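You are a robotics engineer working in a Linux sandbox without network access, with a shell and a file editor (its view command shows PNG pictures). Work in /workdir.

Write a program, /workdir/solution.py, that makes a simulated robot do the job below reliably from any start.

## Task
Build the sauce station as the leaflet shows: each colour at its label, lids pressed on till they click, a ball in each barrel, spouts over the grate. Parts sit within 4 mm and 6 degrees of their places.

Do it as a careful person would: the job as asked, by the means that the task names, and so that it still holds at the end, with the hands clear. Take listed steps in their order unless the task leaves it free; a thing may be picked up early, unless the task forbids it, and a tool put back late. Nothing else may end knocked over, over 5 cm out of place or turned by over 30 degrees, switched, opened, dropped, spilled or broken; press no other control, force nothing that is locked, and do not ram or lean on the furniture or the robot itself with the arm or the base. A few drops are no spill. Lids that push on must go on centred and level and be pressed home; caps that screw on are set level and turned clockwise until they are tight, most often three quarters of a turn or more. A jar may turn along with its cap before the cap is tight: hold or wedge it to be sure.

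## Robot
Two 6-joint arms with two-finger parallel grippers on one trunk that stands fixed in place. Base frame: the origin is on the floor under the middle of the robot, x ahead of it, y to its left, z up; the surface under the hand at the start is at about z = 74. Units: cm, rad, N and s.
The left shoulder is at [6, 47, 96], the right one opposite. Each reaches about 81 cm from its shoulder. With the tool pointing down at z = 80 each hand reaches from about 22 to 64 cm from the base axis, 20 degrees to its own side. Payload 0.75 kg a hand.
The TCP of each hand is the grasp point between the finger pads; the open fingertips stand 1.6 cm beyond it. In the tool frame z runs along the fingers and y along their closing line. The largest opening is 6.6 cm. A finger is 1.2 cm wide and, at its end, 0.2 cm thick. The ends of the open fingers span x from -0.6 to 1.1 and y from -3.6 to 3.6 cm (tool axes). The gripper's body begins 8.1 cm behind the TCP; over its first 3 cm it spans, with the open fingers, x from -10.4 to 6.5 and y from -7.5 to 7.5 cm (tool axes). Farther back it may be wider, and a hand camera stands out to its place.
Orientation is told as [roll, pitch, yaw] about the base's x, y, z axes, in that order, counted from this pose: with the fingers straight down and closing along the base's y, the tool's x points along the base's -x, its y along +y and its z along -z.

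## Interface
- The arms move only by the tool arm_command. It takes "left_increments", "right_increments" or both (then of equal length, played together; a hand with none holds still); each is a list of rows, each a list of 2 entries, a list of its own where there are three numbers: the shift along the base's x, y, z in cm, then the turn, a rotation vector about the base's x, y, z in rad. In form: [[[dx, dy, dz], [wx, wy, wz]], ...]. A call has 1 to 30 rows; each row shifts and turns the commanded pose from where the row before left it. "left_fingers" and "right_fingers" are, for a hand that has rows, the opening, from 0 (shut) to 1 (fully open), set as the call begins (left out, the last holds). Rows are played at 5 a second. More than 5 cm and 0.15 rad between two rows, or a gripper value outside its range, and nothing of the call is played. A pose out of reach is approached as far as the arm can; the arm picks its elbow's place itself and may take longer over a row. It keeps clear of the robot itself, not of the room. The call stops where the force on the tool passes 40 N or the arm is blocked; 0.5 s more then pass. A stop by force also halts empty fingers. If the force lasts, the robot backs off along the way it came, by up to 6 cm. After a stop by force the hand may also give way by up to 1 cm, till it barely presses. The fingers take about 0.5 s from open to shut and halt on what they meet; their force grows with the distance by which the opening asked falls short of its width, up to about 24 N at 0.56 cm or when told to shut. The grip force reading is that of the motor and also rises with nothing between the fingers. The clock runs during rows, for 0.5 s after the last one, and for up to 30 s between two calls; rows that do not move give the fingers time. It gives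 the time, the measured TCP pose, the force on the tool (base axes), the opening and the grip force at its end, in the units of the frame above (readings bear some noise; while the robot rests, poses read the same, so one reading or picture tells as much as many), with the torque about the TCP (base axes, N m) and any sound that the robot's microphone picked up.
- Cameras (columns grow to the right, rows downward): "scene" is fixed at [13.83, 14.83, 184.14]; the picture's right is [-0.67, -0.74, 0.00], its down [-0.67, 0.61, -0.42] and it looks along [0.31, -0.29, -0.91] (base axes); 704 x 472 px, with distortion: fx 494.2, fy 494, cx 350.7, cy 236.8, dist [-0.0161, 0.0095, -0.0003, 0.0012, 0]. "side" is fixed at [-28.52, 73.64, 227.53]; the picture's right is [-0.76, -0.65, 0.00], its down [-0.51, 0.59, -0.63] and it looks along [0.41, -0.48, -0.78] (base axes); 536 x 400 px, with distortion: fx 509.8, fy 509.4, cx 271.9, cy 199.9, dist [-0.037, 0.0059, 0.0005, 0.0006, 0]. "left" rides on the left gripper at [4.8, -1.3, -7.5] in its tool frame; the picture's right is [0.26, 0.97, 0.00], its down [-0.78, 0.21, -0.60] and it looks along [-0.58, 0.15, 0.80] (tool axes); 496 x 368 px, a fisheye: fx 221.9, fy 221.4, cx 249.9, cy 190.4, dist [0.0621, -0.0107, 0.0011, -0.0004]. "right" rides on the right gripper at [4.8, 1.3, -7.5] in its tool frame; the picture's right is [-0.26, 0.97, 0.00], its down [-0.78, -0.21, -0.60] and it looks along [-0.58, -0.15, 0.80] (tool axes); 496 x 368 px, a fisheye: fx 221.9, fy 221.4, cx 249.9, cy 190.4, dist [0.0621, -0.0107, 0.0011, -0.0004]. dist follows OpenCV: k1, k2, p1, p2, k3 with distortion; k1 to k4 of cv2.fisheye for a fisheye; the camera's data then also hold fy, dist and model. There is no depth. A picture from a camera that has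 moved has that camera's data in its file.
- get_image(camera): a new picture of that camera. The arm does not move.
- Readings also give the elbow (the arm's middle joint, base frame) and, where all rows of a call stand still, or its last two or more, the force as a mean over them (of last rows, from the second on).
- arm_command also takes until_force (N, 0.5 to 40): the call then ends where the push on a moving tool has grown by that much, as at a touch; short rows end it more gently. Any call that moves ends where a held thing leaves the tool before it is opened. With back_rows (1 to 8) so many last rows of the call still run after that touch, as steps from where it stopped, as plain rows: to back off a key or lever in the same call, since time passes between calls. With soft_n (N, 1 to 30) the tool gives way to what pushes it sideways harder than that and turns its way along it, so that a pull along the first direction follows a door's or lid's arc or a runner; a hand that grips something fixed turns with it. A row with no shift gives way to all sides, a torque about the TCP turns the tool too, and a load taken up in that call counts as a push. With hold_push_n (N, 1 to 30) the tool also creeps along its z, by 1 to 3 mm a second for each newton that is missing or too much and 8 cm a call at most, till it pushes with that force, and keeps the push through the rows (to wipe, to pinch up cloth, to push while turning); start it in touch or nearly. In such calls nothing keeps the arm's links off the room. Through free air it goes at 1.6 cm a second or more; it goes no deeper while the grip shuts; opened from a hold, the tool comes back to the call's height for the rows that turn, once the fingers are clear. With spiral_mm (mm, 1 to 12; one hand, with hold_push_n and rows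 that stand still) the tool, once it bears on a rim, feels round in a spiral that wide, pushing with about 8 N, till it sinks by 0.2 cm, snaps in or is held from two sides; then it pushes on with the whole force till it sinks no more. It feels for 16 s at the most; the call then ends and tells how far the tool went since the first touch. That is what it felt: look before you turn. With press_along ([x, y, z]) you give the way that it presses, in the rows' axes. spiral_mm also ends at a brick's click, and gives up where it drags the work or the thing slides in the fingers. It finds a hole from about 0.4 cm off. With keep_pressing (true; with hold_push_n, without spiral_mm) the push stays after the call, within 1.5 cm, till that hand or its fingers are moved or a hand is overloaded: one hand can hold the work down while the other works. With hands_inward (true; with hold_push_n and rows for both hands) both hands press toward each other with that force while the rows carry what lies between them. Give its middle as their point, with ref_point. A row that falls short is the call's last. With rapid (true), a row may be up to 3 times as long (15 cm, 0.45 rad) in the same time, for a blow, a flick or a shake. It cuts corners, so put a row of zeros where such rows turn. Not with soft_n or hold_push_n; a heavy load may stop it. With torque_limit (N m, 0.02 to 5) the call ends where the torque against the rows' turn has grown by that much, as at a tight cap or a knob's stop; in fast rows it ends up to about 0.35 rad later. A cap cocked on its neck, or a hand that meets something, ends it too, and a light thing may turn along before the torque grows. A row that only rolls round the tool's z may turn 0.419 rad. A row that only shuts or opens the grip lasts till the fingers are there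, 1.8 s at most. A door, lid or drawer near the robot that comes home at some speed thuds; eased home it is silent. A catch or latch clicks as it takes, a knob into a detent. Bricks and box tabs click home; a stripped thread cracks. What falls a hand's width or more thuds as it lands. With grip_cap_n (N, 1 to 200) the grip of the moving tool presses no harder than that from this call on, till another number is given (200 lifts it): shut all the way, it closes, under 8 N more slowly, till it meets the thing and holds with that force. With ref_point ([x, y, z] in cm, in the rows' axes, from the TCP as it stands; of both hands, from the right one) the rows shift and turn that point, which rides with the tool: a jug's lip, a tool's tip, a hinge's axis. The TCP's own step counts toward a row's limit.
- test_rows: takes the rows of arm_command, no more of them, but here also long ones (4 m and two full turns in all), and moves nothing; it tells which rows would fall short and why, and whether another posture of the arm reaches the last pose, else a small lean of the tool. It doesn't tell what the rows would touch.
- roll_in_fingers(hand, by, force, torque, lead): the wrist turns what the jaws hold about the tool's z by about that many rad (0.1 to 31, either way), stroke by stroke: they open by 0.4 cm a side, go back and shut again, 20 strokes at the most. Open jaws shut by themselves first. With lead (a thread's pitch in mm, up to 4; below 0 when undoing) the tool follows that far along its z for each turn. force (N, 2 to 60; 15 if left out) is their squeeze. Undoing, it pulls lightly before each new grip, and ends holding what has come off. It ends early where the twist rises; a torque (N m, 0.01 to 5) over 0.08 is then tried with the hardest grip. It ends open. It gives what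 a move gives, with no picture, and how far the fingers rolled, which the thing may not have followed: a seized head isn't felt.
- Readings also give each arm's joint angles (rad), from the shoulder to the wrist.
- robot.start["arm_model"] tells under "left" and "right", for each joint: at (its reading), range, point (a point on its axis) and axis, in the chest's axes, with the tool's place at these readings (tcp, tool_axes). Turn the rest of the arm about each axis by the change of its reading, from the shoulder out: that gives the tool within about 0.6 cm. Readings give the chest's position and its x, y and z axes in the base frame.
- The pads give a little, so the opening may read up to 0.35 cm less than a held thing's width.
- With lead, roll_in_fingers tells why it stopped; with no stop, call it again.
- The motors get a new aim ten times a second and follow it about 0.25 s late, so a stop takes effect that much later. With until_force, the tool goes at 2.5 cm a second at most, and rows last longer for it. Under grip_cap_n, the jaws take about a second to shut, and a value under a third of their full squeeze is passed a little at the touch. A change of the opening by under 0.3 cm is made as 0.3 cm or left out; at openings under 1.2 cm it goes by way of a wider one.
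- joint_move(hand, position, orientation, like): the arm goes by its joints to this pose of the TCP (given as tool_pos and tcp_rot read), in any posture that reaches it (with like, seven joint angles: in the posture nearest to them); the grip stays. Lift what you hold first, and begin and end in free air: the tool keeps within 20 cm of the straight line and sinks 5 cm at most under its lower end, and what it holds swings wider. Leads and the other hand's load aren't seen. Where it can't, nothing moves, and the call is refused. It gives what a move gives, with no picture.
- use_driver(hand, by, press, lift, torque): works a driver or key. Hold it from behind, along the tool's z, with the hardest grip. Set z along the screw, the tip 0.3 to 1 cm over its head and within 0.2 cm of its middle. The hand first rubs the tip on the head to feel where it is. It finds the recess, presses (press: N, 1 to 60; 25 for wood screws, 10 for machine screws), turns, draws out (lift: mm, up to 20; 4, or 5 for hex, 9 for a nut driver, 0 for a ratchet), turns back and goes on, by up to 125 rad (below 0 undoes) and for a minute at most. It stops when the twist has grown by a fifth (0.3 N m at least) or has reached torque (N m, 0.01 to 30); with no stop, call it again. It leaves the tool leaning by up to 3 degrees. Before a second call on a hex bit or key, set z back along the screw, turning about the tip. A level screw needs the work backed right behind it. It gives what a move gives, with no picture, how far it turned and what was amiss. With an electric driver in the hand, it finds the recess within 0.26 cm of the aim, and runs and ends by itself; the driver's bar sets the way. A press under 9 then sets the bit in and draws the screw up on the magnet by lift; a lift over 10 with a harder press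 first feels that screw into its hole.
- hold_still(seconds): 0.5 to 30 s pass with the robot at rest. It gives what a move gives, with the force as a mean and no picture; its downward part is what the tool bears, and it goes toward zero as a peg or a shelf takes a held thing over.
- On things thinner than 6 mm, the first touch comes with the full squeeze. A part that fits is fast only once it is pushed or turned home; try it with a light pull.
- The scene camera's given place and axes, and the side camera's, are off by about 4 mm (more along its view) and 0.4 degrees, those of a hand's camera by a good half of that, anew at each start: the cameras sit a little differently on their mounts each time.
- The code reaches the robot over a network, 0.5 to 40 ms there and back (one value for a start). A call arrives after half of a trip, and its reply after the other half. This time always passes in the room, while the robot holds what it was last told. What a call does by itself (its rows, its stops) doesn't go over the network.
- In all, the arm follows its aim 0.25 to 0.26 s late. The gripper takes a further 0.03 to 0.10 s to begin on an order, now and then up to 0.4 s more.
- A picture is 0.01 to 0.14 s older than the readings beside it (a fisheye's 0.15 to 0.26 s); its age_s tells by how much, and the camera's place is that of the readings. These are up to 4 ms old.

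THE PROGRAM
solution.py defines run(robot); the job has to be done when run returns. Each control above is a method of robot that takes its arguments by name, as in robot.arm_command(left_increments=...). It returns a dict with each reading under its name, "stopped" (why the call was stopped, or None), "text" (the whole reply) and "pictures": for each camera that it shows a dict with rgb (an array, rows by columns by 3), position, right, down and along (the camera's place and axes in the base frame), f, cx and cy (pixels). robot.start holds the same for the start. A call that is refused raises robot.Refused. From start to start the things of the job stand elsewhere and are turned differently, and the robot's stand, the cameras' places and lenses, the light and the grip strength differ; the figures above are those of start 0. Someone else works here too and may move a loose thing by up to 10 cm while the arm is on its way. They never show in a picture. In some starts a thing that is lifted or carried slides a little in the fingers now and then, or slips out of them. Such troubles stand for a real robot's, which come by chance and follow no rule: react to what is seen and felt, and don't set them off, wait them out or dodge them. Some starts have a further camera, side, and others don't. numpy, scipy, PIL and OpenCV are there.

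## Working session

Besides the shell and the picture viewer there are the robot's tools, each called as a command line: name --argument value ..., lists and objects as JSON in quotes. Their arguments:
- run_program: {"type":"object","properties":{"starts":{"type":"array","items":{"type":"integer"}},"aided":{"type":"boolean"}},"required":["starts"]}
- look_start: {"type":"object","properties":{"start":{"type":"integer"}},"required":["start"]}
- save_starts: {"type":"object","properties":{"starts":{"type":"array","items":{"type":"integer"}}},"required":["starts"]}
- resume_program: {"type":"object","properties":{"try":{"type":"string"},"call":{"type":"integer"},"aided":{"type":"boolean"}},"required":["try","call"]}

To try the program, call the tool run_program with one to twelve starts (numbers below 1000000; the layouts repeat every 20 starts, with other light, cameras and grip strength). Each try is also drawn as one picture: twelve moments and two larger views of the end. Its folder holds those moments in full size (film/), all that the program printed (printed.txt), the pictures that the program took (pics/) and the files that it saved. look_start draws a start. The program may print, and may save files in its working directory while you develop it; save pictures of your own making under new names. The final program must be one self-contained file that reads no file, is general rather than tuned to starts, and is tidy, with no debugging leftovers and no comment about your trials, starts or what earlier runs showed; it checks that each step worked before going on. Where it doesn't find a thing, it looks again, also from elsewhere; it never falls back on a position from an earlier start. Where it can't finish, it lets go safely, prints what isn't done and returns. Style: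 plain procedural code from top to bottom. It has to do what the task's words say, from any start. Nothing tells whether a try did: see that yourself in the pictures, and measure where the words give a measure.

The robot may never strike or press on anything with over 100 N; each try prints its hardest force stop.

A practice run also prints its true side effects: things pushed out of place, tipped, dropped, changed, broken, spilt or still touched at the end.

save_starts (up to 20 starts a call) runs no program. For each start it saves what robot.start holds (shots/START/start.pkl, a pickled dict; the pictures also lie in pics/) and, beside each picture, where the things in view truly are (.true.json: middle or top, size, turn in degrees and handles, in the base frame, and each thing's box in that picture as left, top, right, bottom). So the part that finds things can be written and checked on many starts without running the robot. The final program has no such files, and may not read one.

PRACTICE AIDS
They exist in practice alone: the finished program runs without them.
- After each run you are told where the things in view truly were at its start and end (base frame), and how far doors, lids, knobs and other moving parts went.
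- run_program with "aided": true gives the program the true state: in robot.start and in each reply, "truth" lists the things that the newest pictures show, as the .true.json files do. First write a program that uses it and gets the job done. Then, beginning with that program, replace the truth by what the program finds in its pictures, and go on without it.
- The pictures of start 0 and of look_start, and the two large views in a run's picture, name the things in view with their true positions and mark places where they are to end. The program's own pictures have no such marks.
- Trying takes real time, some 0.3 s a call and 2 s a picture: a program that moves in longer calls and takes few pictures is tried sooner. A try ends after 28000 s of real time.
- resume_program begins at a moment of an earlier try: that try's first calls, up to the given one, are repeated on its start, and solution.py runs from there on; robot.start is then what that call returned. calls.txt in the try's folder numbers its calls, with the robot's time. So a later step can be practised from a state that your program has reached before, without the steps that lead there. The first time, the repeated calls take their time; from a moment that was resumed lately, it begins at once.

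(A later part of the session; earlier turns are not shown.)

run_program --starts '[81,82,83,89,95,99]' --aided true

```text
start 81: the program ran to its end; ended at 973 s after 559 calls; force stops 0; side effects: none; picture: runs/011_start81/film.png
truly, at the start (base frame, cm): sauce station middle [43.6, -4.4, 77.3], turned -88.0 degrees; brown sauce jar middle [53.8, 17.5, 79.4], turned -90.0 degrees; pump barrel middle [40.7, -24.7, 80.4], turned -87.0 degrees; valve ball middle [34.8, 33.2, 75.2], turned -90.0 degrees; pump spring middle [33.2, -25.7, 76.6], turned -87.0 degrees; brown plunger middle [52.0, -37.3, 79.1], turned -87.0 degrees; yellow sauce jar middle [53.8, 34.9, 79.4], turned -90.0 degrees; pump barrel middle [41.0, -31.3, 80.4], turned -87.0 degrees; valve ball middle [34.8, 26.2, 75.2], turned -90.0 degrees; pump spring middle [33.5, -32.1, 76.6], turned -87.0 degrees; yellow plunger middle [51.3, -24.1, 79.1], turned -87.0 degrees; red sauce jar middle [53.8, 26.2, 79.4], turned -90.0 degrees; pump barrel middle [41.4, -37.9, 80.4], turned -87.0 degrees; valve ball middle [34.8, 19.2, 75.2], turned -90.0 degrees; pump spring middle [33.9, -38.4, 76.6], turned -87.0 degrees; red plunger middle [51.6, -30.7, 79.1], turned -87.0 degrees
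truly, at the end (base frame, cm): sauce station middle [40.2, -3.0, 77.3], turned -85.0 degrees; brown sauce jar middle [42.7, 5.8, 80.2], turned -106.0 degrees; pump barrel middle [43.5, -2.7, 82.4], turned -65.0 degrees; valve ball middle [43.6, -2.7, 78.4], turned -55.0 degrees; pump spring middle [33.2, -25.3, 76.6], turned -87.0 degrees; brown plunger middle [52.0, -36.9, 79.0], turned -86.0 degrees; yellow sauce jar middle [43.4, -2.7, 80.2], turned -135.0 degrees; pump barrel middle [42.7, 5.7, 82.4], turned -84.0 degrees; valve ball middle [38.1, 29.8, 75.2], turned -16.0 degrees; pump spring middle [33.5, -31.7, 76.6], turned -87.0 degrees; yellow plunger middle [51.2, -23.8, 79.0], turned -86.0 degrees; red sauce jar middle [44.2, -11.4, 80.2], turned -75.0 degrees; pump barrel middle [44.2, -11.4, 82.4], turned -56.0 degrees; valve ball middle [44.2, -11.5, 78.4], turned -154.0 degrees; pump spring middle [33.9, -38.1, 76.6], turned -87.0 degrees; red plunger middle [51.6, -30.2, 79.0], turned -88.0 degrees
mishap 394 ball 2 the ball is not where it was
mishap 400 ball 1 the ball is not where it was
mishap 408 ball 1 the ball is not where it was
mishap 443 ball 0 the ball is not where it was
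mishap 449 ball 0 the ball is not where it was
mishap 453 ball 0 the ball is not where it was
mishap 458 ball 0 the ball is not where it was
mishap 489 ball 2 the ball is not where it was
mishap 499 ball 2 row 7 (left hand): the held thing left the tool
mishap 509 ball 2 the fingers missed the ball
mishap 518 ball 2 the fingers missed the ball
mishap 526 ball 2 the fingers missed the ball
mishap 534 ball 2 the fingers missed the ball
mishap 543 ball 2 the fingers missed the ball
mishap 555 ball 2 row 4 (left hand): the held thing left the tool
Not done: stopped in row 4 (left hand): the held thing left the tool; the commanded pose is now the measured one
calls 559 real 665 cpu 122

start 82: the program ran to its end; ended at 1215 s after 698 calls; force stops 0; side effects: none; picture: runs/011_start82/film.png
truly, at the start (base frame, cm): sauce station middle [54.0, -8.5, 77.3], turned -150.0 degrees; brown sauce jar middle [58.8, 12.5, 79.4], turned -90.0 degrees; pump barrel middle [49.0, -27.3, 80.4], turned -92.0 degrees; valve ball middle [39.8, 28.2, 75.2], turned -90.0 degrees; pump spring middle [41.5, -27.5, 76.6], turned -92.0 degrees; brown plunger middle [59.2, -40.8, 79.1], turned -92.0 degrees; yellow sauce jar middle [58.8, 29.9, 79.4], turned -90.0 degrees; pump barrel middle [48.8, -33.9, 80.4], turned -92.0 degrees; valve ball middle [39.8, 21.2, 75.2], turned -90.0 degrees; pump spring middle [41.3, -33.9, 76.6], turned -92.0 degrees; yellow plunger middle [59.6, -27.7, 79.1], turned -92.0 degrees; red sauce jar middle [58.8, 21.2, 79.4], turned -90.0 degrees; pump barrel middle [48.5, -40.5, 80.4], turned -92.0 degrees; valve ball middle [39.8, 14.2, 75.2], turned -90.0 degrees; pump spring middle [41.1, -40.3, 76.6], turned -92.0 degrees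; red plunger middle [59.4, -34.2, 79.1], turned -92.0 degrees
truly, at the end (base frame, cm): sauce station middle [42.1, -6.2, 77.3], turned -93.0 degrees; brown sauce jar middle [45.7, 2.2, 80.2], turned -102.0 degrees; pump barrel middle [45.0, -14.9, 82.4], turned -82.0 degrees; valve ball middle [59.5, 33.4, 75.2], turned 31.0 degrees; pump spring middle [41.5, -27.2, 76.6], turned -92.0 degrees; brown plunger middle [59.3, -40.4, 79.0], turned -93.0 degrees; yellow sauce jar middle [45.4, -6.4, 80.2], turned -138.0 degrees; pump barrel middle [45.8, 2.2, 82.4], turned -22.0 degrees; valve ball middle [62.6, 33.3, 75.2], turned 69.0 degrees; pump spring middle [41.4, -33.6, 76.6], turned -91.0 degrees; yellow plunger middle [59.6, -27.1, 79.0], turned -94.0 degrees; red sauce jar middle [44.9, -14.9, 80.2], turned -155.0 degrees; pump barrel middle [45.5, -6.4, 82.4], turned -55.0 degrees; valve ball middle [45.0, -14.9, 78.4], turned -153.0 degrees; pump spring middle [41.2, -40.0, 76.6], turned -92.0 degrees; red plunger middle [59.5, -33.6, 79.1], turned -96.0 degrees
mishap 272 jar 1 the jar is not where it was
mishap 658 ball 1 the ball is not where it was
mishap 668 ball 0 the fingers missed the ball
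mishap 672 ball 0 the ball is not where it was
mishap 675 ball 0 the ball is not where it was
mishap 681 ball 0 the ball is not where it was
mishap 686 ball 1 the ball is not where it was
mishap 689 ball 0 the ball is not where it was
mishap 695 ball 0 the ball is not where it was
Not done: the ball is not where it was
calls 698 real 767 cpu 126

start 83: the program ran to its end; ended at 1401 s after 905 calls; force stops 1, the hardest at 40 N; side effects: none; picture: runs/011_start83/film.png
truly, at the start (base frame, cm): sauce station middle [53.5, -4.0, 77.3], turned 84.0 degrees; brown sauce jar middle [60.5, 18.4, 79.4], turned -90.0 degrees; pump barrel middle [44.9, -24.5, 80.4], turned -90.0 degrees; valve ball middle [41.5, 34.1, 75.2], turned -90.0 degrees; pump spring middle [37.4, -25.0, 76.6], turned -90.0 degrees; brown plunger middle [55.6, -37.6, 79.1], turned -90.0 degrees; yellow sauce jar middle [60.5, 35.8, 79.4], turned -90.0 degrees; pump barrel middle [45.0, -31.1, 80.4], turned -90.0 degrees; valve ball middle [41.5, 27.1, 75.2], turned -90.0 degrees; pump spring middle [37.5, -31.4, 76.6], turned -90.0 degrees; yellow plunger middle [55.5, -24.4, 79.1], turned -90.0 degrees; red sauce jar middle [60.5, 27.1, 79.4], turned -90.0 degrees; pump barrel middle [45.0, -37.7, 80.4], turned -90.0 degrees; valve ball middle [41.5, 20.1, 75.2], turned -90.0 degrees; pump spring middle [37.5, -37.8, 76.6], turned -90.0 degrees; red plunger middle [55.6, -31.0, 79.1], turned -90.0 degrees
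truly, at the end (base frame, cm): sauce station middle [45.4, -3.1, 77.3], turned -6.0 degrees; brown sauce jar middle [37.1, 0.9, 80.2], turned -115.0 degrees; pump barrel middle [45.8, -0.1, 82.4], turned -86.0 degrees; valve ball middle [37.2, 0.9, 78.4], turned -126.0 degrees; pump spring middle [54.2, -0.9, 88.9], turned -122.0 degrees; brown plunger middle [36.8, -2.2, 88.4], turned -5.0 degrees; yellow sauce jar middle [45.7, -0.1, 80.2], turned -126.0 degrees; pump barrel middle [37.1, 0.8, 82.4], turned -54.0 degrees; valve ball middle [45.9, 0.0, 78.4], turned -157.0 degrees; pump spring middle [45.8, 0.0, 88.9], turned -117.0 degrees; yellow plunger middle [45.5, -3.0, 88.4], turned -6.0 degrees; red sauce jar middle [54.3, -0.9, 80.2], turned -175.0 degrees; pump barrel middle [54.2, -0.9, 82.4], turned -95.0 degrees; valve ball middle [54.1, -0.8, 78.4], turned -145.0 degrees; pump spring middle [37.0, 0.7, 88.9], turned -61.0 degrees; red plunger middle [53.8, -3.9, 88.4], turned -6.0 degrees
mishap 164 jar 1 the jar is not where it was
mishap 691 spring 1 the spring cannot be lined up
mishap 820 plunger 0 row 8 (right hand): the held thing left the tool
calls 905 real 956 cpu 157

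start 89: the program ran to its end; ended at 1318 s after 759 calls; force stops 3, the hardest at 40 N; side effects: none; picture: runs/011_start89/film.png
truly, at the start (base frame, cm): sauce station middle [41.9, -14.2, 77.3], turned 166.0 degrees; brown sauce jar middle [51.0, 6.3, 79.4], turned -95.0 degrees; pump barrel middle [40.0, -33.1, 80.4], turned -90.0 degrees; valve ball middle [33.3, 23.5, 75.2], turned -95.0 degrees; pump spring middle [32.5, -33.6, 76.6], turned -90.0 degrees; brown plunger middle [50.6, -46.4, 79.1], turned -90.0 degrees; yellow sauce jar middle [52.4, 23.7, 79.4], turned -95.0 degrees; pump barrel middle [40.0, -39.7, 80.4], turned -90.0 degrees; valve ball middle [32.7, 16.5, 75.2], turned -95.0 degrees; pump spring middle [32.5, -40.0, 76.6], turned -90.0 degrees; yellow plunger middle [50.7, -33.2, 79.1], turned -90.0 degrees; red sauce jar middle [51.7, 15.0, 79.4], turned -95.0 degrees; pump barrel middle [36.9, -46.0, 80.4], turned -93.0 degrees; valve ball middle [32.2, 9.5, 75.2], turned -95.0 degrees; pump spring middle [32.4, -46.4, 76.6], turned -90.0 degrees; red plunger middle [50.6, -39.8, 79.1], turned -90.0 degrees
truly, at the end (base frame, cm): sauce station middle [45.7, -6.8, 77.3], turned -2.0 degrees; brown sauce jar middle [37.3, -3.3, 80.2], turned -121.0 degrees; pump barrel middle [45.8, -3.6, 82.4], turned -61.0 degrees; valve ball middle [28.1, 5.5, 75.2], turned -153.0 degrees; pump spring middle [32.6, -33.4, 76.6], turned -91.0 degrees; brown plunger middle [50.5, -46.4, 79.0], turned -91.0 degrees; yellow sauce jar middle [45.9, -3.7, 80.2], turned -123.0 degrees; pump barrel middle [54.4, -4.0, 82.5], turned -33.0 degrees; valve ball middle [54.4, -4.1, 78.5], turned -36.0 degrees; pump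 spring middle [32.5, -39.8, 76.6], turned -91.0 degrees; yellow plunger middle [50.7, -33.2, 79.0], turned -92.0 degrees; red sauce jar middle [54.4, -4.1, 80.2], turned -72.0 degrees; pump barrel middle [37.4, -3.3, 82.4], turned -35.0 degrees; valve ball middle [32.2, 9.5, 75.2], turned -92.0 degrees; pump spring middle [32.4, -46.2, 76.6], turned -91.0 degrees; red plunger middle [50.6, -39.8, 79.0], turned -91.0 degrees
mishap 362 jar 2 row 9 (left hand): the held thing left the tool
mishap 379 jar 2 row 7 (left hand): the held thing left the tool
mishap 704 ball 0 the ball is not where it was
mishap 709 ball 2 the ball is not where it was
mishap 717 ball 0 the ball is not where it was
mishap 725 ball 0 the ball is not where it was
mishap 733 ball 0 the ball is not where it was
mishap 741 ball 0 the ball is not where it was
mishap 749 ball 0 the ball is not where it was
mishap 755 ball 0 the ball is not where it was
Not done: the ball is not where it was
calls 759 real 819 cpu 134

start 95: the program ran to its end; ended at 1096 s after 634 calls; force stops 0; side effects: none; picture: runs/011_start95/film.png
truly, at the start (base frame, cm): sauce station middle [50.1, -3.6, 77.3], turned 161.0 degrees; brown sauce jar middle [57.6, 17.4, 79.4], turned -86.0 degrees; pump barrel middle [43.9, -25.6, 80.4], turned -92.0 degrees; valve ball middle [37.5, 31.5, 75.2], turned -86.0 degrees; pump spring middle [36.4, -25.9, 76.6], turned -92.0 degrees; brown plunger middle [54.0, -39.2, 79.1], turned -92.0 degrees; yellow sauce jar middle [56.3, 34.7, 79.4], turned -86.0 degrees; pump barrel middle [43.6, -32.2, 80.4], turned -92.0 degrees; valve ball middle [38.0, 24.6, 75.2], turned -86.0 degrees; pump spring middle [36.1, -32.2, 76.6], turned -92.0 degrees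; yellow plunger middle [54.5, -26.0, 79.1], turned -92.0 degrees; red sauce jar middle [56.9, 26.0, 79.4], turned -86.0 degrees; pump barrel middle [43.4, -38.8, 80.4], turned -92.0 degrees; valve ball middle [38.5, 17.6, 75.2], turned -86.0 degrees; pump spring middle [35.9, -38.6, 76.6], turned -92.0 degrees; red plunger middle [54.2, -32.6, 79.1], turned -92.0 degrees
truly, at the end (base frame, cm): sauce station middle [45.4, -5.4, 77.3], turned -105.0 degrees; brown sauce jar middle [50.7, 2.1, 80.2], turned -104.0 degrees; pump barrel middle [48.6, -6.3, 82.4], turned -76.0 degrees; valve ball middle [37.7, 31.6, 75.2], turned -61.0 degrees; pump spring middle [36.3, -25.5, 76.6], turned -92.0 degrees; brown plunger middle [54.0, -38.7, 79.0], turned -92.0 degrees; yellow sauce jar middle [48.5, -6.2, 80.2], turned -94.0 degrees; pump barrel middle [46.4, -14.6, 82.4], turned -73.0 degrees; valve ball middle [39.1, 23.4, 75.2], turned -90.0 degrees; pump spring middle [36.1, -31.8, 76.6], turned -92.0 degrees; yellow plunger middle [54.4, -25.6, 79.0], turned -90.0 degrees; red sauce jar middle [46.4, -14.5, 80.2], turned -144.0 degrees; pump barrel middle [50.7, 2.2, 82.4], turned -95.0 degrees; valve ball middle [38.7, 17.7, 75.2], turned -84.0 degrees; pump spring middle [35.9, -38.2, 76.6], turned -92.0 degrees; red plunger middle [54.2, -32.1, 79.0], turned -92.0 degrees
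mishap 614 ball 0 the ball is not where it was
mishap 624 ball 0 the ball's seat is out of reach
mishap 625 ball 0 the ball's seat is out of reach
mishap 626 ball 0 the ball's seat is out of reach
mishap 627 ball 0 the ball's seat is out of reach
mishap 628 ball 0 the ball's seat is out of reach
mishap 629 ball 0 the ball's seat is out of reach
mishap 630 ball 0 the ball's seat is out of reach
Not done: the ball's seat is out of reach
calls 634 real 682 cpu 103

start 99: the program ran to its end; ended at 1082 s after 632 calls; force stops 0; side effects: none; picture: runs/011_start99/film.png
truly, at the start (base frame, cm): sauce station middle [55.5, -3.9, 77.3], turned -44.0 degrees; brown sauce jar middle [58.8, 17.5, 79.4], turned -90.0 degrees; pump barrel middle [47.7, -25.0, 80.4], turned -87.0 degrees; valve ball middle [39.8, 33.2, 75.2], turned -90.0 degrees; pump spring middle [40.2, -25.9, 76.6], turned -87.0 degrees; brown plunger middle [59.0, -37.6, 79.1], turned -87.0 degrees; yellow sauce jar middle [58.8, 34.9, 79.4], turned -90.0 degrees; pump barrel middle [48.0, -31.6, 80.4], turned -87.0 degrees; valve ball middle [39.8, 26.2, 75.2], turned -90.0 degrees; pump spring middle [40.6, -32.3, 76.6], turned -87.0 degrees; yellow plunger middle [58.3, -24.4, 79.1], turned -87.0 degrees; red sauce jar middle [58.8, 26.2, 79.4], turned -90.0 degrees; pump barrel middle [48.4, -38.2, 80.4], turned -87.0 degrees; valve ball middle [39.8, 19.2, 75.2], turned -90.0 degrees; pump spring middle [40.9, -38.7, 76.6], turned -87.0 degrees; red plunger middle [58.6, -31.0, 79.1], turned -87.0 degrees
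truly, at the end (base frame, cm): sauce station middle [47.2, -6.2, 77.3], turned -6.0 degrees; brown sauce jar middle [39.0, -2.1, 80.2], turned -116.0 degrees; pump barrel middle [47.6, -3.2, 82.5], turned -65.0 degrees; valve ball middle [52.8, 8.3, 75.2], turned 48.0 degrees; pump spring middle [40.1, -25.5, 76.6], turned -87.0 degrees; brown plunger middle [58.9, -37.2, 79.0], turned -87.0 degrees; yellow sauce jar middle [47.6, -3.1, 80.2], turned -146.0 degrees; pump barrel middle [39.0, -2.1, 82.4], turned -54.0 degrees; valve ball middle [56.1, -3.9, 78.4], turned -153.0 degrees; pump spring middle [40.5, -31.9, 76.6], turned -87.0 degrees; yellow plunger middle [58.2, -23.9, 79.0], turned -89.0 degrees; red sauce jar middle [56.1, -3.9, 80.2], turned -66.0 degrees; pump barrel middle [56.1, -3.9, 82.4], turned -86.0 degrees; valve ball middle [48.3, 5.6, 75.2], turned 157.0 degrees; pump spring middle [40.9, -38.3, 76.6], turned -87.0 degrees; red plunger middle [58.6, -30.7, 79.0], turned -86.0 degrees
mishap 559 ball 2 the ball is not where it was
mishap 564 ball 0 the ball is not where it was
mishap 598 ball 2 the ball is not where it was
mishap 605 ball 2 the ball is not where it was
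mishap 615 ball 1 the fingers missed the ball
mishap 621 ball 1 the ball is not where it was
mishap 623 ball 1 the ball is out of reach
mishap 625 ball 1 the ball is out of reach
mishap 627 ball 1 the ball is out of reach
mishap 628 ball 1 the ball is out of reach
Not done: the ball is out of reach
calls 632 real 701 cpu 125
```

```bash
cd /workdir && ls && wc -l src/*.py && ls runs | tail -20
```

```text
build.py
dev
pics
py
runs
shots
solution.py
src
start0
tmp
  144 src/a_geometry.py
  136 src/b_shapes.py
  114 src/c_state.py
  285 src/d_vision.py
  144 src/e_motion.py
  275 src/f_search.py
  184 src/g_plan.py
  157 src/h_slide.py
  319 src/i_job.py
 1758 total
008_start23
008_start26
008_start27
008_start29
008_start31
008_start33
008_start36
008_start38
009_start38
009_start58
010_start60
010_start67
010_start74
010_start78
011_start81
011_start82
011_start83
011_start89
011_start95
011_start99
```

```bash
cd /workdir && cat src/a_geometry.py src/b_shapes.py src/c_state.py
```

```text
"""Builds the sauce station: grate, jars, lids, barrels, balls, springs and plungers.

One Kalman filter holds the arms' errors, the cameras' places and the poses of all things; it is
fed by fitting the things' edges in the pictures. Lengths are in cm, angles in rad unless said.
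"""
from contextlib import suppress
from itertools import permutations, product

import cv2
import numpy as np
from scipy.spatial.distance import cdist
from scipy.spatial.transform import Rotation

HANDS = ("left", "right")
OTHER = {"left": "right", "right": "left"}
TABLE_Z = 74.0
RANDOM = np.random.default_rng(0)


# ---------------------------------------------------------------- poses

def spin(axis, angle):
    c, s = np.cos(angle), np.sin(angle)
    i, j = (axis + 1) % 3, (axis + 2) % 3
    turn = np.eye(3)
    turn[i, i], turn[i, j], turn[j, i], turn[j, j] = c, -s, s, c
    return turn


def pose(place=(0, 0, 0), turn=np.eye(3)):
    out = np.eye(4)
    out[:3, :3], out[:3, 3] = turn, place
    return out


def flat_pose(x, y, z=0.0, yaw=0.0):
    return pose((x, y, z), spin(2, yaw))


def inverse(frame):
    return pose(-frame[:3, :3].T @ frame[:3, 3], frame[:3, :3].T)


def apply(frame, points):
    return np.asarray(points, float) @ frame[:3, :3].T + frame[:3, 3]


def shifted(frame, shift):
    return pose(frame[:3, 3] + shift, frame[:3, :3])


def nudges(steps):
    """Poses for rows of [shift, rotation vector]."""
    out = np.tile(np.eye(4), (len(steps), 1, 1))
    out[:, :3, :3], out[:, :3, 3] = Rotation.from_rotvec(steps[:, 3:]).as_matrix(), steps[:, :3]
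    return out


def turn_between(start, end):
    return Rotation.from_matrix(end[:3, :3] @ start[:3, :3].T).as_rotvec()


def unit(vectors):
    return vectors / (np.linalg.norm(vectors, axis=-1, keepdims=True) + 1e-12)


def wrap(angle):
    return (angle + np.pi) % (2 * np.pi) - np.pi


def yaw_of(frame):
    return np.arctan2(frame[1, 0], frame[0, 0])


def lean_of(frame):
    return np.arccos(np.clip(frame[2, 2], -1, 1))


# ---------------------------------------------------------------- the arms' kinematics and bodies

SHOULDER = {"left": np.array([6.0, 47.0, 96.0]), "right": np.array([6.0, -47.0, 96.0])}
JOINT_SIGNS = {"left": np.array([-1, 1, 1, -1, 1, -1]), "right": np.ones(6)}
JOINT_AXES = (2, 1, 1, 2, 1, 2)
UPPER_ARM, FOREARM, TOOL_LENGTH = np.array([6.0, 0.0, 30.0]), 30.0, 19.97
LINKS = np.array([(0, 0, 0), UPPER_ARM, (0, 0, FOREARM), (0, 0, 0), (0, 0, 0), (0, 0, TOOL_LENGTH)])
ELBOW_STRAIGHT = np.arctan2(UPPER_ARM[0], UPPER_ARM[2])
JOINT_LOW = np.array([-2.0, -1.5, ELBOW_STRAIGHT + 0.3, -2.8, 0.2, -2.8])
JOINT_HIGH = np.array([2.0, 1.17, 2.9, 2.8, 2.1, 2.8])
TOOL_DOWN = np.diag([-1.0, 1.0, -1.0])
FULL_WIDTH, FINGERTIP = 6.6, 1.6


def forward(hand, joints):
    """The tool's pose, and a point on each joint's axis and that axis."""
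    place, turn, points, axes = SHOULDER[hand], np.eye(3), [], []
    for angle, axis, link in zip(joints, JOINT_AXES, LINKS):
        points.append(place)
        axes.append(turn[:, axis])
        turn = turn @ spin(axis, angle)
        place = place + turn @ link
    return pose(place, turn), np.array(points), np.array(axes)


def backward(hand, tool):
    """Joint angles for a tool pose, elbow up and wrist bent down; None out of reach."""
    wrist = tool[:3, 3] - TOOL_LENGTH * tool[:3, 2] - SHOULDER[hand]
    upper = np.linalg.norm(UPPER_ARM)
    cosine = (wrist @ wrist - upper ** 2 - FOREARM ** 2) / (2 * upper * FOREARM)
    if abs(cosine) > 1:
        return None
    bend, waist = np.arccos(cosine), np.arctan2(wrist[1], wrist[0])
    shoulder = (np.arctan2(np.hypot(*wrist[:2]), wrist[2]) - ELBOW_STRAIGHT
                - np.arctan2(FOREARM * np.sin(bend), upper + FOREARM * cosine))
    elbow = bend + ELBOW_STRAIGHT
    rest = (spin(2, waist) @ spin(1, shoulder + elbow)).T @ tool[:3, :3]
    return np.array([waist, shoulder, elbow, np.arctan2(rest[1, 2], rest[0, 2]),
                     lean_of(rest), np.arctan2(rest[2, 1], -rest[2, 0])])


def tool_turn(azimuth, tilt, roll=0.0):
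    """The fingers point down, tilted towards the azimuth; the hand's camera is then underneath."""
    return spin(2, azimuth) @ spin(0, roll) @ spin(1, -tilt) @ TOOL_DOWN


def bearing(hand, point):
    return np.arctan2(point[1] - SHOULDER[hand][1], point[0] - SHOULDER[hand][0])


def hand_balls(hand, width):
    """The gripper as rows of [x, y, z, radius] in the tool frame."""
    balls = [(middle + x * half, side * (width / 2 + y), z, size) for side in (-1, 1) for x in (-1, 0, 1)
             for z, middle, half, y, size in ((1.4, 0.33, 0.33, 0.17, 0.2), (0.95, 0.3, 0.4, 0.28, 0.28), (0.35, 0.25, 0.45, 0.45, 0.4),
                                              (-0.45, 0.2, 0.55, 0.7, 0.55), (-1.5, 0.1, 0.7, 0.95, 0.75), (-2.8, 0, 1.0, 1.4, 1.1),
                                              (-4.3, 0, 1.2, 1.9, 1.5), (-6.2, 0, 1.2, 2.0, 1.6))]
    balls += [(x, y, -8.6, 1.5) for x in (-1.3, 1.3) for y in np.linspace(-6.4, 6.4, 7)]
    balls += [(5.4, -1.3 if hand == "left" else 1.3, -8.2, 1.4), (3.8, 0, -10, 1.3), (0, 0, -12, 4), (0, 0, -16, 4)]
    balls += [(x, y, -11.5, 2.6) for x in (-5.5, -9) for y in (-1.3, 1.3)]
    return np.array(balls)


def arm_balls(hand, joints):
    _, points, _ = forward(hand, joints)
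    middles = np.r_[np.linspace(points[1], points[2], 7), np.linspace(points[2], points[3], 9)]
    return np.c_[middles, np.full(len(middles), 3.8)]


# ---------------------------------------------------------------- the kit's shapes

# Each part has its origin at its foot and z along its axis; the station's front is its -y.
BLOCK_X, BLOCK_FRONT, BLOCK_BACK, BLOCK_FOOT, BLOCK_TOP = 13.52, -1.1, 7.64, 0.23, 6.56
HOLE_PITCH, HOLE_Y, HOLE_R, HOLE_MOUTH, HOLE_FLOOR = 8.6, 3.13, 2.87, 2.92, 1.2
APRON_X, APRON_FRONT, APRON_TOP = 13.47, -7.6, 1.56
RECESS_X, RECESS_FRONT, RECESS_BACK, RECESS_FLOOR = 12.2, -7.19, -1.81, 1.33
LABEL_X, LABEL_LOW, LABEL_HIGH = 3.47, 3.51, 6.02
JAR_R, JAR_BORE, JAR_TOP = 2.75, 2.44, 9.9
LID_R, LID_HOLE, LID_PLUG, LID_RIM, LID_TOP = 2.86, 1.25, 2.35, 0.6, 1.56
TUBE_R, NECK_R, FLANGE_R, FLANGE_LOW, FLANGE_HIGH, BARREL_TOP = 1.19, 1.2, 1.8, 9.81, 10.19, 11.98
BORE_R, BORE_MOUTH, BORE_CHAMFER = 0.86, 0.94, 0.12
BALL_R, TUBE_TIP_R, ROD_TIP_R = 0.74, 1.08, 0.68
COIL_R, WIRE_R, COIL_LOW, COIL_HIGH, SPRING_TOP = 1.53, 0.12, 0.26, 4.1, 4.42
ROD_R, HEAD_R, HEAD_LOW, HEAD_TOP, CROWN_R, CROWN_LOW = 0.77, 1.79, 7.6, 9.57, 1.51, 9.17
SPOUT_R, SPOUT_Z, SPOUT_BEND, BEND_Z, SPOUT_END, SPOUT_END_Z = 0.43, 8.56, 6.6, 8.2, 7.63, 6.75
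GRATE_X, GRATE_Y, GRATE_TOP, PLATE_X, PLATE_Y = 12.06, 2.47, 1.66, 11.68, 2.15
TRAY_FLOOR, TRAY_TOP = 0.4, 1.09
JAR_TRAY_X, JAR_TRAY_NEAR, JAR_TRAY_FAR, SEAT_PITCH = 13.32, -4.89, 24.04, 7.0
PUMP_TRAY_LEFT, PUMP_TRAY_RIGHT, PUMP_TRAY_NEAR, PUMP_TRAY_FAR = -9.38, 17.25, -11.88, 17.88
SOCKET_PITCH, SOCKET_TOP, BARREL_SOCKET_R, ROD_SOCKET_R, ROD_SOCKET_Y = 6.6, 3.85, 1.67, 1.26, 13.82
TIP_BACK, TIP_FRONT, TIP_THICK, PAD_BACK, PAD_GAP, EDGE_FRONT, EDGE_THICK = -0.13, 0.83, 0.23, -1.26, 0.32, 1.46, 1.57


def curve(points, radius=0.0):
    """One edge; with a radius, the two outlines of a tube round it."""
    points = np.asarray(points, float)
    rows = np.c_[(points[1:] + points[:-1]) / 2, np.diff(points, axis=0), np.full(len(points) - 1, radius)]
    return np.r_[rows, rows * [1, 1, 1, -1, -1, -1, 1]] if radius else rows


def line(start, end, count, radius=0.0):
    return curve(np.linspace(start, end, count + 1), radius)


def ring(r, z, count, x=0.0, y=0.0, radius=0.0):
    angles, r = np.linspace(0, 2 * np.pi, count + 1), r / np.cos(np.pi / count)
    return curve(np.c_[x + r * np.cos(angles), y + r * np.sin(angles), np.full(count + 1, z)], radius)


def wall(r, low, high, count, x=0.0, y=0.0):
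    return line((x, y, low), (x, y, high), count, r)


def rectangle(left, right, near, far, z, corner, counts):
    return ([line((left + corner, y, z), (right - corner, y, z), counts[0]) for y in (near, far)]
            + [line((x, near + corner, z), (x, far - corner, z), counts[1]) for x in (left, right)])


def shape(edges, boxes=(), cylinders=(), mouths=()):
    """Edges to look for; solids as (low, high) and (x, y, r, low, high); their openings as (x, y, r, z)."""
    return {"edges": np.vstack(edges), "group": np.repeat(np.arange(len(edges)), [len(edge) for edge in edges]),
            "boxes": np.array(boxes, float), "cylinders": np.array(cylinders, float), "mouths": mouths}


def station_shape():
    holes = (-HOLE_PITCH, 0, HOLE_PITCH)
    edges = rectangle(-BLOCK_X, BLOCK_X, BLOCK_FRONT, BLOCK_BACK, BLOCK_TOP, 0.5, (36, 14))
    edges += [ring(r, z, 44, x, HOLE_Y) for x in holes for r, z in ((HOLE_MOUTH, BLOCK_TOP), (HOLE_R, HOLE_FLOOR))]
    edges += rectangle(-RECESS_X, RECESS_X, RECESS_FRONT, RECESS_BACK, APRON_TOP, 0.2, (24, 8))
    edges += [line((-APRON_X, APRON_FRONT, z), (APRON_X, APRON_FRONT, z), 24) for z in (BLOCK_FOOT, APRON_TOP)]
    edges += [line((-BLOCK_X, BLOCK_BACK, BLOCK_FOOT), (BLOCK_X, BLOCK_BACK, BLOCK_FOOT), 24)]
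    for side in (-1, 1):
        edges += [line((side * APRON_X, APRON_FRONT, APRON_TOP), (side * APRON_X, BLOCK_FRONT, APRON_TOP), 10),
                  line((side * BLOCK_X, APRON_FRONT, BLOCK_FOOT), (side * BLOCK_X, BLOCK_BACK, BLOCK_FOOT), 16)]
    for x in holes:
        edges += [line((x - LABEL_X, BLOCK_FRONT, z), (x + LABEL_X, BLOCK_FRONT, z), 8) for z in (LABEL_LOW, LABEL_HIGH)]
        edges += [line((end, BLOCK_FRONT, LABEL_LOW), (end, BLOCK_FRONT, LABEL_HIGH), 4) for end in (x - LABEL_X, x + LABEL_X)]
    return shape(edges, [((-BLOCK_X, BLOCK_FRONT, 0), (BLOCK_X, BLOCK_BACK, BLOCK_TOP)),
                         ((-APRON_X, APRON_FRONT, 0), (APRON_X, BLOCK_FRONT, APRON_TOP))],
                 mouths=[(x, HOLE_Y, HOLE_MOUTH, BLOCK_TOP) for x in holes])


def pump_tray_shape():
    sockets = [(x, y, r, 0, SOCKET_TOP) for x in (-SOCKET_PITCH, 0, SOCKET_PITCH)
               for y, r in ((0, BARREL_SOCKET_R), (ROD_SOCKET_Y, ROD_SOCKET_R))]
    edges = rectangle(PUMP_TRAY_LEFT, PUMP_TRAY_RIGHT, PUMP_TRAY_NEAR, PUMP_TRAY_FAR, TRAY_TOP, 1.2, (30, 30))
    for x, y, r, _, top in sockets:
        edges += [ring(r, top, 18, x, y), ring(r, TRAY_FLOOR, 18, x, y), wall(r, TRAY_FLOOR + 0.2, top - 0.2, 5, x, y)]
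    return shape(edges, cylinders=sockets)


def spring_shape():
    turns = np.linspace(0, 7, 155)
    heights = np.interp(turns, (0, 1, 6, 7), (WIRE_R, COIL_LOW, COIL_HIGH, SPRING_TOP - WIRE_R))
    wire = np.c_[COIL_R * np.cos(2 * np.pi * turns), COIL_R * np.sin(2 * np.pi * turns), heights]
    return shape([curve(wire[first:first + 23], WIRE_R) for first in range(0, 154, 22)],
                 cylinders=[(0, 0, COIL_R + WIRE_R, 0, SPRING_TOP)], mouths=[(0, 0, COIL_R - WIRE_R, SPRING_TOP)])


def fingers_shape():
    """The outline of the fully open fingers as their own camera sees it."""
    edges = []
    for side in (-1, 1):
        back, front, pad, edge = ((x, side * (FULL_WIDTH / 2 + y), z) for x, y, z in (
            (TIP_BACK, 0, FINGERTIP), (TIP_FRONT, 0, FINGERTIP), (PAD_BACK, PAD_GAP, -1.5), (EDGE_FRONT, EDGE_THICK, -1.5)))
        edges += [line(back, front, 6), line(back, pad, 14), line(np.add(front, (0, side * TIP_THICK, 0)), edge, 14)]
    return shape(edges)


def make_shapes():
    return {
        "station": station_shape(),
        "jar tray": shape(rectangle(-JAR_TRAY_X, JAR_TRAY_X, JAR_TRAY_NEAR, JAR_TRAY_FAR, TRAY_TOP, 1.2, (30, 30))),
        "pump tray": pump_tray_shape(),
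        "fingers": fingers_shape(),
        "grate": shape(rectangle(-GRATE_X, GRATE_X, -GRATE_Y, GRATE_Y, GRATE_TOP, 0.3, (30, 10))
                       + rectangle(-GRATE_X, GRATE_X, -GRATE_Y, GRATE_Y, 0, 0.3, (30, 10))
                       + rectangle(-PLATE_X, PLATE_X, -PLATE_Y, PLATE_Y, GRATE_TOP, 0.1, (30, 10)),
                       [((-GRATE_X, -GRATE_Y, 0), (GRATE_X, GRATE_Y, GRATE_TOP))]),
        "jar": shape([ring(JAR_R, JAR_TOP, 40), ring(JAR_BORE, JAR_TOP, 30), ring(JAR_R, 0, 40), wall(JAR_R, 0.2, JAR_TOP - 0.2, 22)],
                     cylinders=[(0, 0, JAR_R, 0, JAR_TOP)]),
        "lid": shape([ring(LID_R, LID_TOP, 44), ring(LID_HOLE, LID_TOP, 26), ring(LID_R, LID_RIM, 44), ring(LID_PLUG, 0, 30)],
                     cylinders=[(0, 0, LID_R, LID_RIM, LID_TOP), (0, 0, LID_PLUG, 0, LID_RIM)], mouths=[(0, 0, LID_HOLE, LID_TOP)]),
        "barrel": shape([ring(NECK_R, BARREL_TOP, 22), ring(BORE_MOUTH, BARREL_TOP, 20),
                         ring(BORE_R, BARREL_TOP - BORE_CHAMFER, 20), ring(FLANGE_R, FLANGE_HIGH, 28),
                         ring(FLANGE_R, FLANGE_LOW, 28), ring(TUBE_TIP_R, 0, 20), wall(TUBE_R, 0.4, FLANGE_LOW, 24),
                         wall(NECK_R, FLANGE_HIGH + 0.1, BARREL_TOP - 0.1, 5)],
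                        cylinders=[(0, 0, TUBE_TIP_R, 0, 0.3), (0, 0, TUBE_R, 0.3, FLANGE_LOW), (0, 0, FLANGE_R, FLANGE_LOW, FLANGE_HIGH),
                                   (0, 0, NECK_R, FLANGE_HIGH, BARREL_TOP)], mouths=[(0, 0, BORE_MOUTH, BARREL_TOP)]),
        "ball": shape([ring(BALL_R, 0, 20) + [0, 0, BALL_R, 0, 0, 0, 0]], cylinders=[(0, 0, 0.8 * BALL_R, 0.2 * BALL_R, 1.8 * BALL_R)]),
        "spring": spring_shape(),
        "plunger": shape([ring(CROWN_R, HEAD_TOP, 28), ring(HEAD_R, CROWN_LOW, 28), ring(HEAD_R, HEAD_LOW, 28), ring(ROD_TIP_R, 0, 16),
                          wall(HEAD_R, HEAD_LOW + 0.1, CROWN_LOW - 0.1, 4), wall(ROD_R, 0.5, HEAD_LOW, 20),
                          line((0, -HEAD_R - 0.1, SPOUT_Z), (0, -SPOUT_BEND, BEND_Z), 14, SPOUT_R),
                          line((0, -SPOUT_BEND, BEND_Z), (0, -SPOUT_END, SPOUT_END_Z), 5, SPOUT_R)],
                         [((-0.3, -SPOUT_BEND, SPOUT_Z - 0.3), (0.3, 0, BEND_Z + 0.3)),
                          ((-0.2, -SPOUT_END, SPOUT_END_Z), (0.2, 0.3 - SPOUT_END, SPOUT_END_Z + 0.4))],
                         [(0, 0, ROD_TIP_R, 0, 0.4), (0, 0, ROD_R, 0.4, HEAD_LOW), (0, 0, HEAD_R, HEAD_LOW, CROWN_LOW),
                          (0, 0, CROWN_R, CROWN_LOW, HEAD_TOP)]),
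    }


SHAPES = make_shapes()


# ---------------------------------------------------------------- what is known, and how well

NODES = {}
FILTER = {"cov": np.zeros((0, 0))}
ARMS = {}
HUES = {}
HEARD = []
JOINT_ERROR = np.radians([0.5, 0.6, 0.8, 1.5, 2.0, 4.0])
HAND_SLACK = np.array([0.08, 0.08, 0.08, 0.005, 0.005, 0.005])


def spread(across, along, lean, yaw):
    """Standard deviations of a pose in its own axes; the angles are given in degrees."""
    return np.array([across, across, along, *np.radians([lean, lean, yaw])])


def put(name, parent, local, sigma, kind=None):
    """Sets a node's pose in its parent's frame and forgets what was known of it."""
    if name not in NODES:
        size = len(FILTER["cov"])
        NODES[name] = {"at": slice(size, size + 6), "kind": kind}
        FILTER["cov"] = np.pad(FILTER["cov"], (0, 6))
    node = NODES[name]
    node.update(parent=parent, pose=local, lost=False, sure=False)
    FILTER["cov"][node["at"], :] = FILTER["cov"][:, node["at"]] = 0
    loosen(name, sigma)


def loosen(name, sigma):
    at = NODES[name]["at"]
    FILTER["cov"][at, at] += np.diag(np.square(sigma))


def locate(name):
    """A node's pose in the base frame, and the matrix from the filter's errors to its twist."""
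    node = NODES[name]
    if node["parent"]:
        frame, twist = locate(node["parent"])
    else:
        frame, twist = np.eye(4), np.zeros((6, len(FILTER["cov"])))
    if name in HANDS:
        frame, points, axes = forward(name, ARMS[name]["joints"] + NODES[name + " joints"]["pose"])
        twist[:, NODES[name + " joints"]["at"]] = np.c_[np.cross(points, axes), axes].T
    frame = frame @ node["pose"]
    turn = frame[:3, :3]
    twist[:, node["at"]] = np.block([[turn, np.cross(frame[:3, 3], turn.T).T], [np.zeros((3, 3)), turn]])
    return frame, twist


def where(name):
    return locate(name)[0]


def rides_on(name, carrier):
    return name is not None and (name == carrier or rides_on(NODES[name]["parent"], carrier))


def correct(step):
    for node in NODES.values():
        part = step[node["at"]]
        if node["pose"].ndim == 1:
            node["pose"] = node["pose"] + part
        elif part.any():
            node["pose"] = node["pose"] @ nudges(part[None])[0]


def snapshot():
    return {name: dict(node) for name, node in NODES.items()}, FILTER["cov"].copy()


def restore(state):
    for name, node in state[0].items():
        NODES[name].update(node)
    FILTER["cov"] = state[1].copy()


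def renew_slack(hand, distance):
    """What the joints' offsets leave unexplained changes as the hand moves."""
    keep, node = np.exp(-(distance + 0.3) / 20), NODES[hand]
    error = np.r_[node["pose"][:3, 3], turn_between(np.eye(4), node["pose"])]
    node["pose"] = nudges(keep * error[None])[0]
    FILTER["cov"][node["at"], :] *= keep
    FILTER["cov"][:, node["at"]] *= keep
    loosen(hand, np.sqrt(1 - keep ** 2) * HAND_SLACK)


def camera_pose(picture):
    axes = np.array([picture["right"], picture["down"], picture["along"]], float).T
    return pose(picture["position"], Rotation.from_matrix(axes).as_matrix())


def take_readings(reply):
    HEARD.extend((reply.get("heard") or "").replace(",", " ").split())
    for hand in HANDS:
        ARMS[hand].update(joints=np.array(reply[hand + "_joint angles"])[[0, 1, 3, 4, 5, 6]] * JOINT_SIGNS[hand],
                          width=reply[hand + "_gripper_width"], force=np.array(reply[hand + "_force"]))


def begin(start):
    NODES.clear()
    HUES.clear()
    FILTER["cov"] = np.zeros((0, 0))
    for hand in HANDS:
        ARMS[hand] = {"lag": LAG_GUESS.copy(), "lag cov": np.array([np.diag(row ** 2) for row in LAG_DOUBT])}
    take_readings(start)
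    put("table", None, flat_pose(0, 0, TABLE_Z), spread(0, 0.2, 0, 0))
    put("scene camera", None, camera_pose(start["pictures"]["scene"]), spread(0.55, 1.0, 0.5, 0.5))
    for hand in HANDS:
        read = pose(start[hand + "_tool_pos"], Rotation.from_euler("xyz", start[hand + "_tcp_rot"]).as_matrix() @ TOOL_DOWN)
        put(hand + " joints", None, np.zeros(6), JOINT_ERROR)
        put(hand, None, np.eye(4), HAND_SLACK, "fingers")
        put(hand + " camera", hand, inverse(read) @ camera_pose(start["pictures"][hand]), spread(0.25, 0.3, 0.3, 0.3))
```

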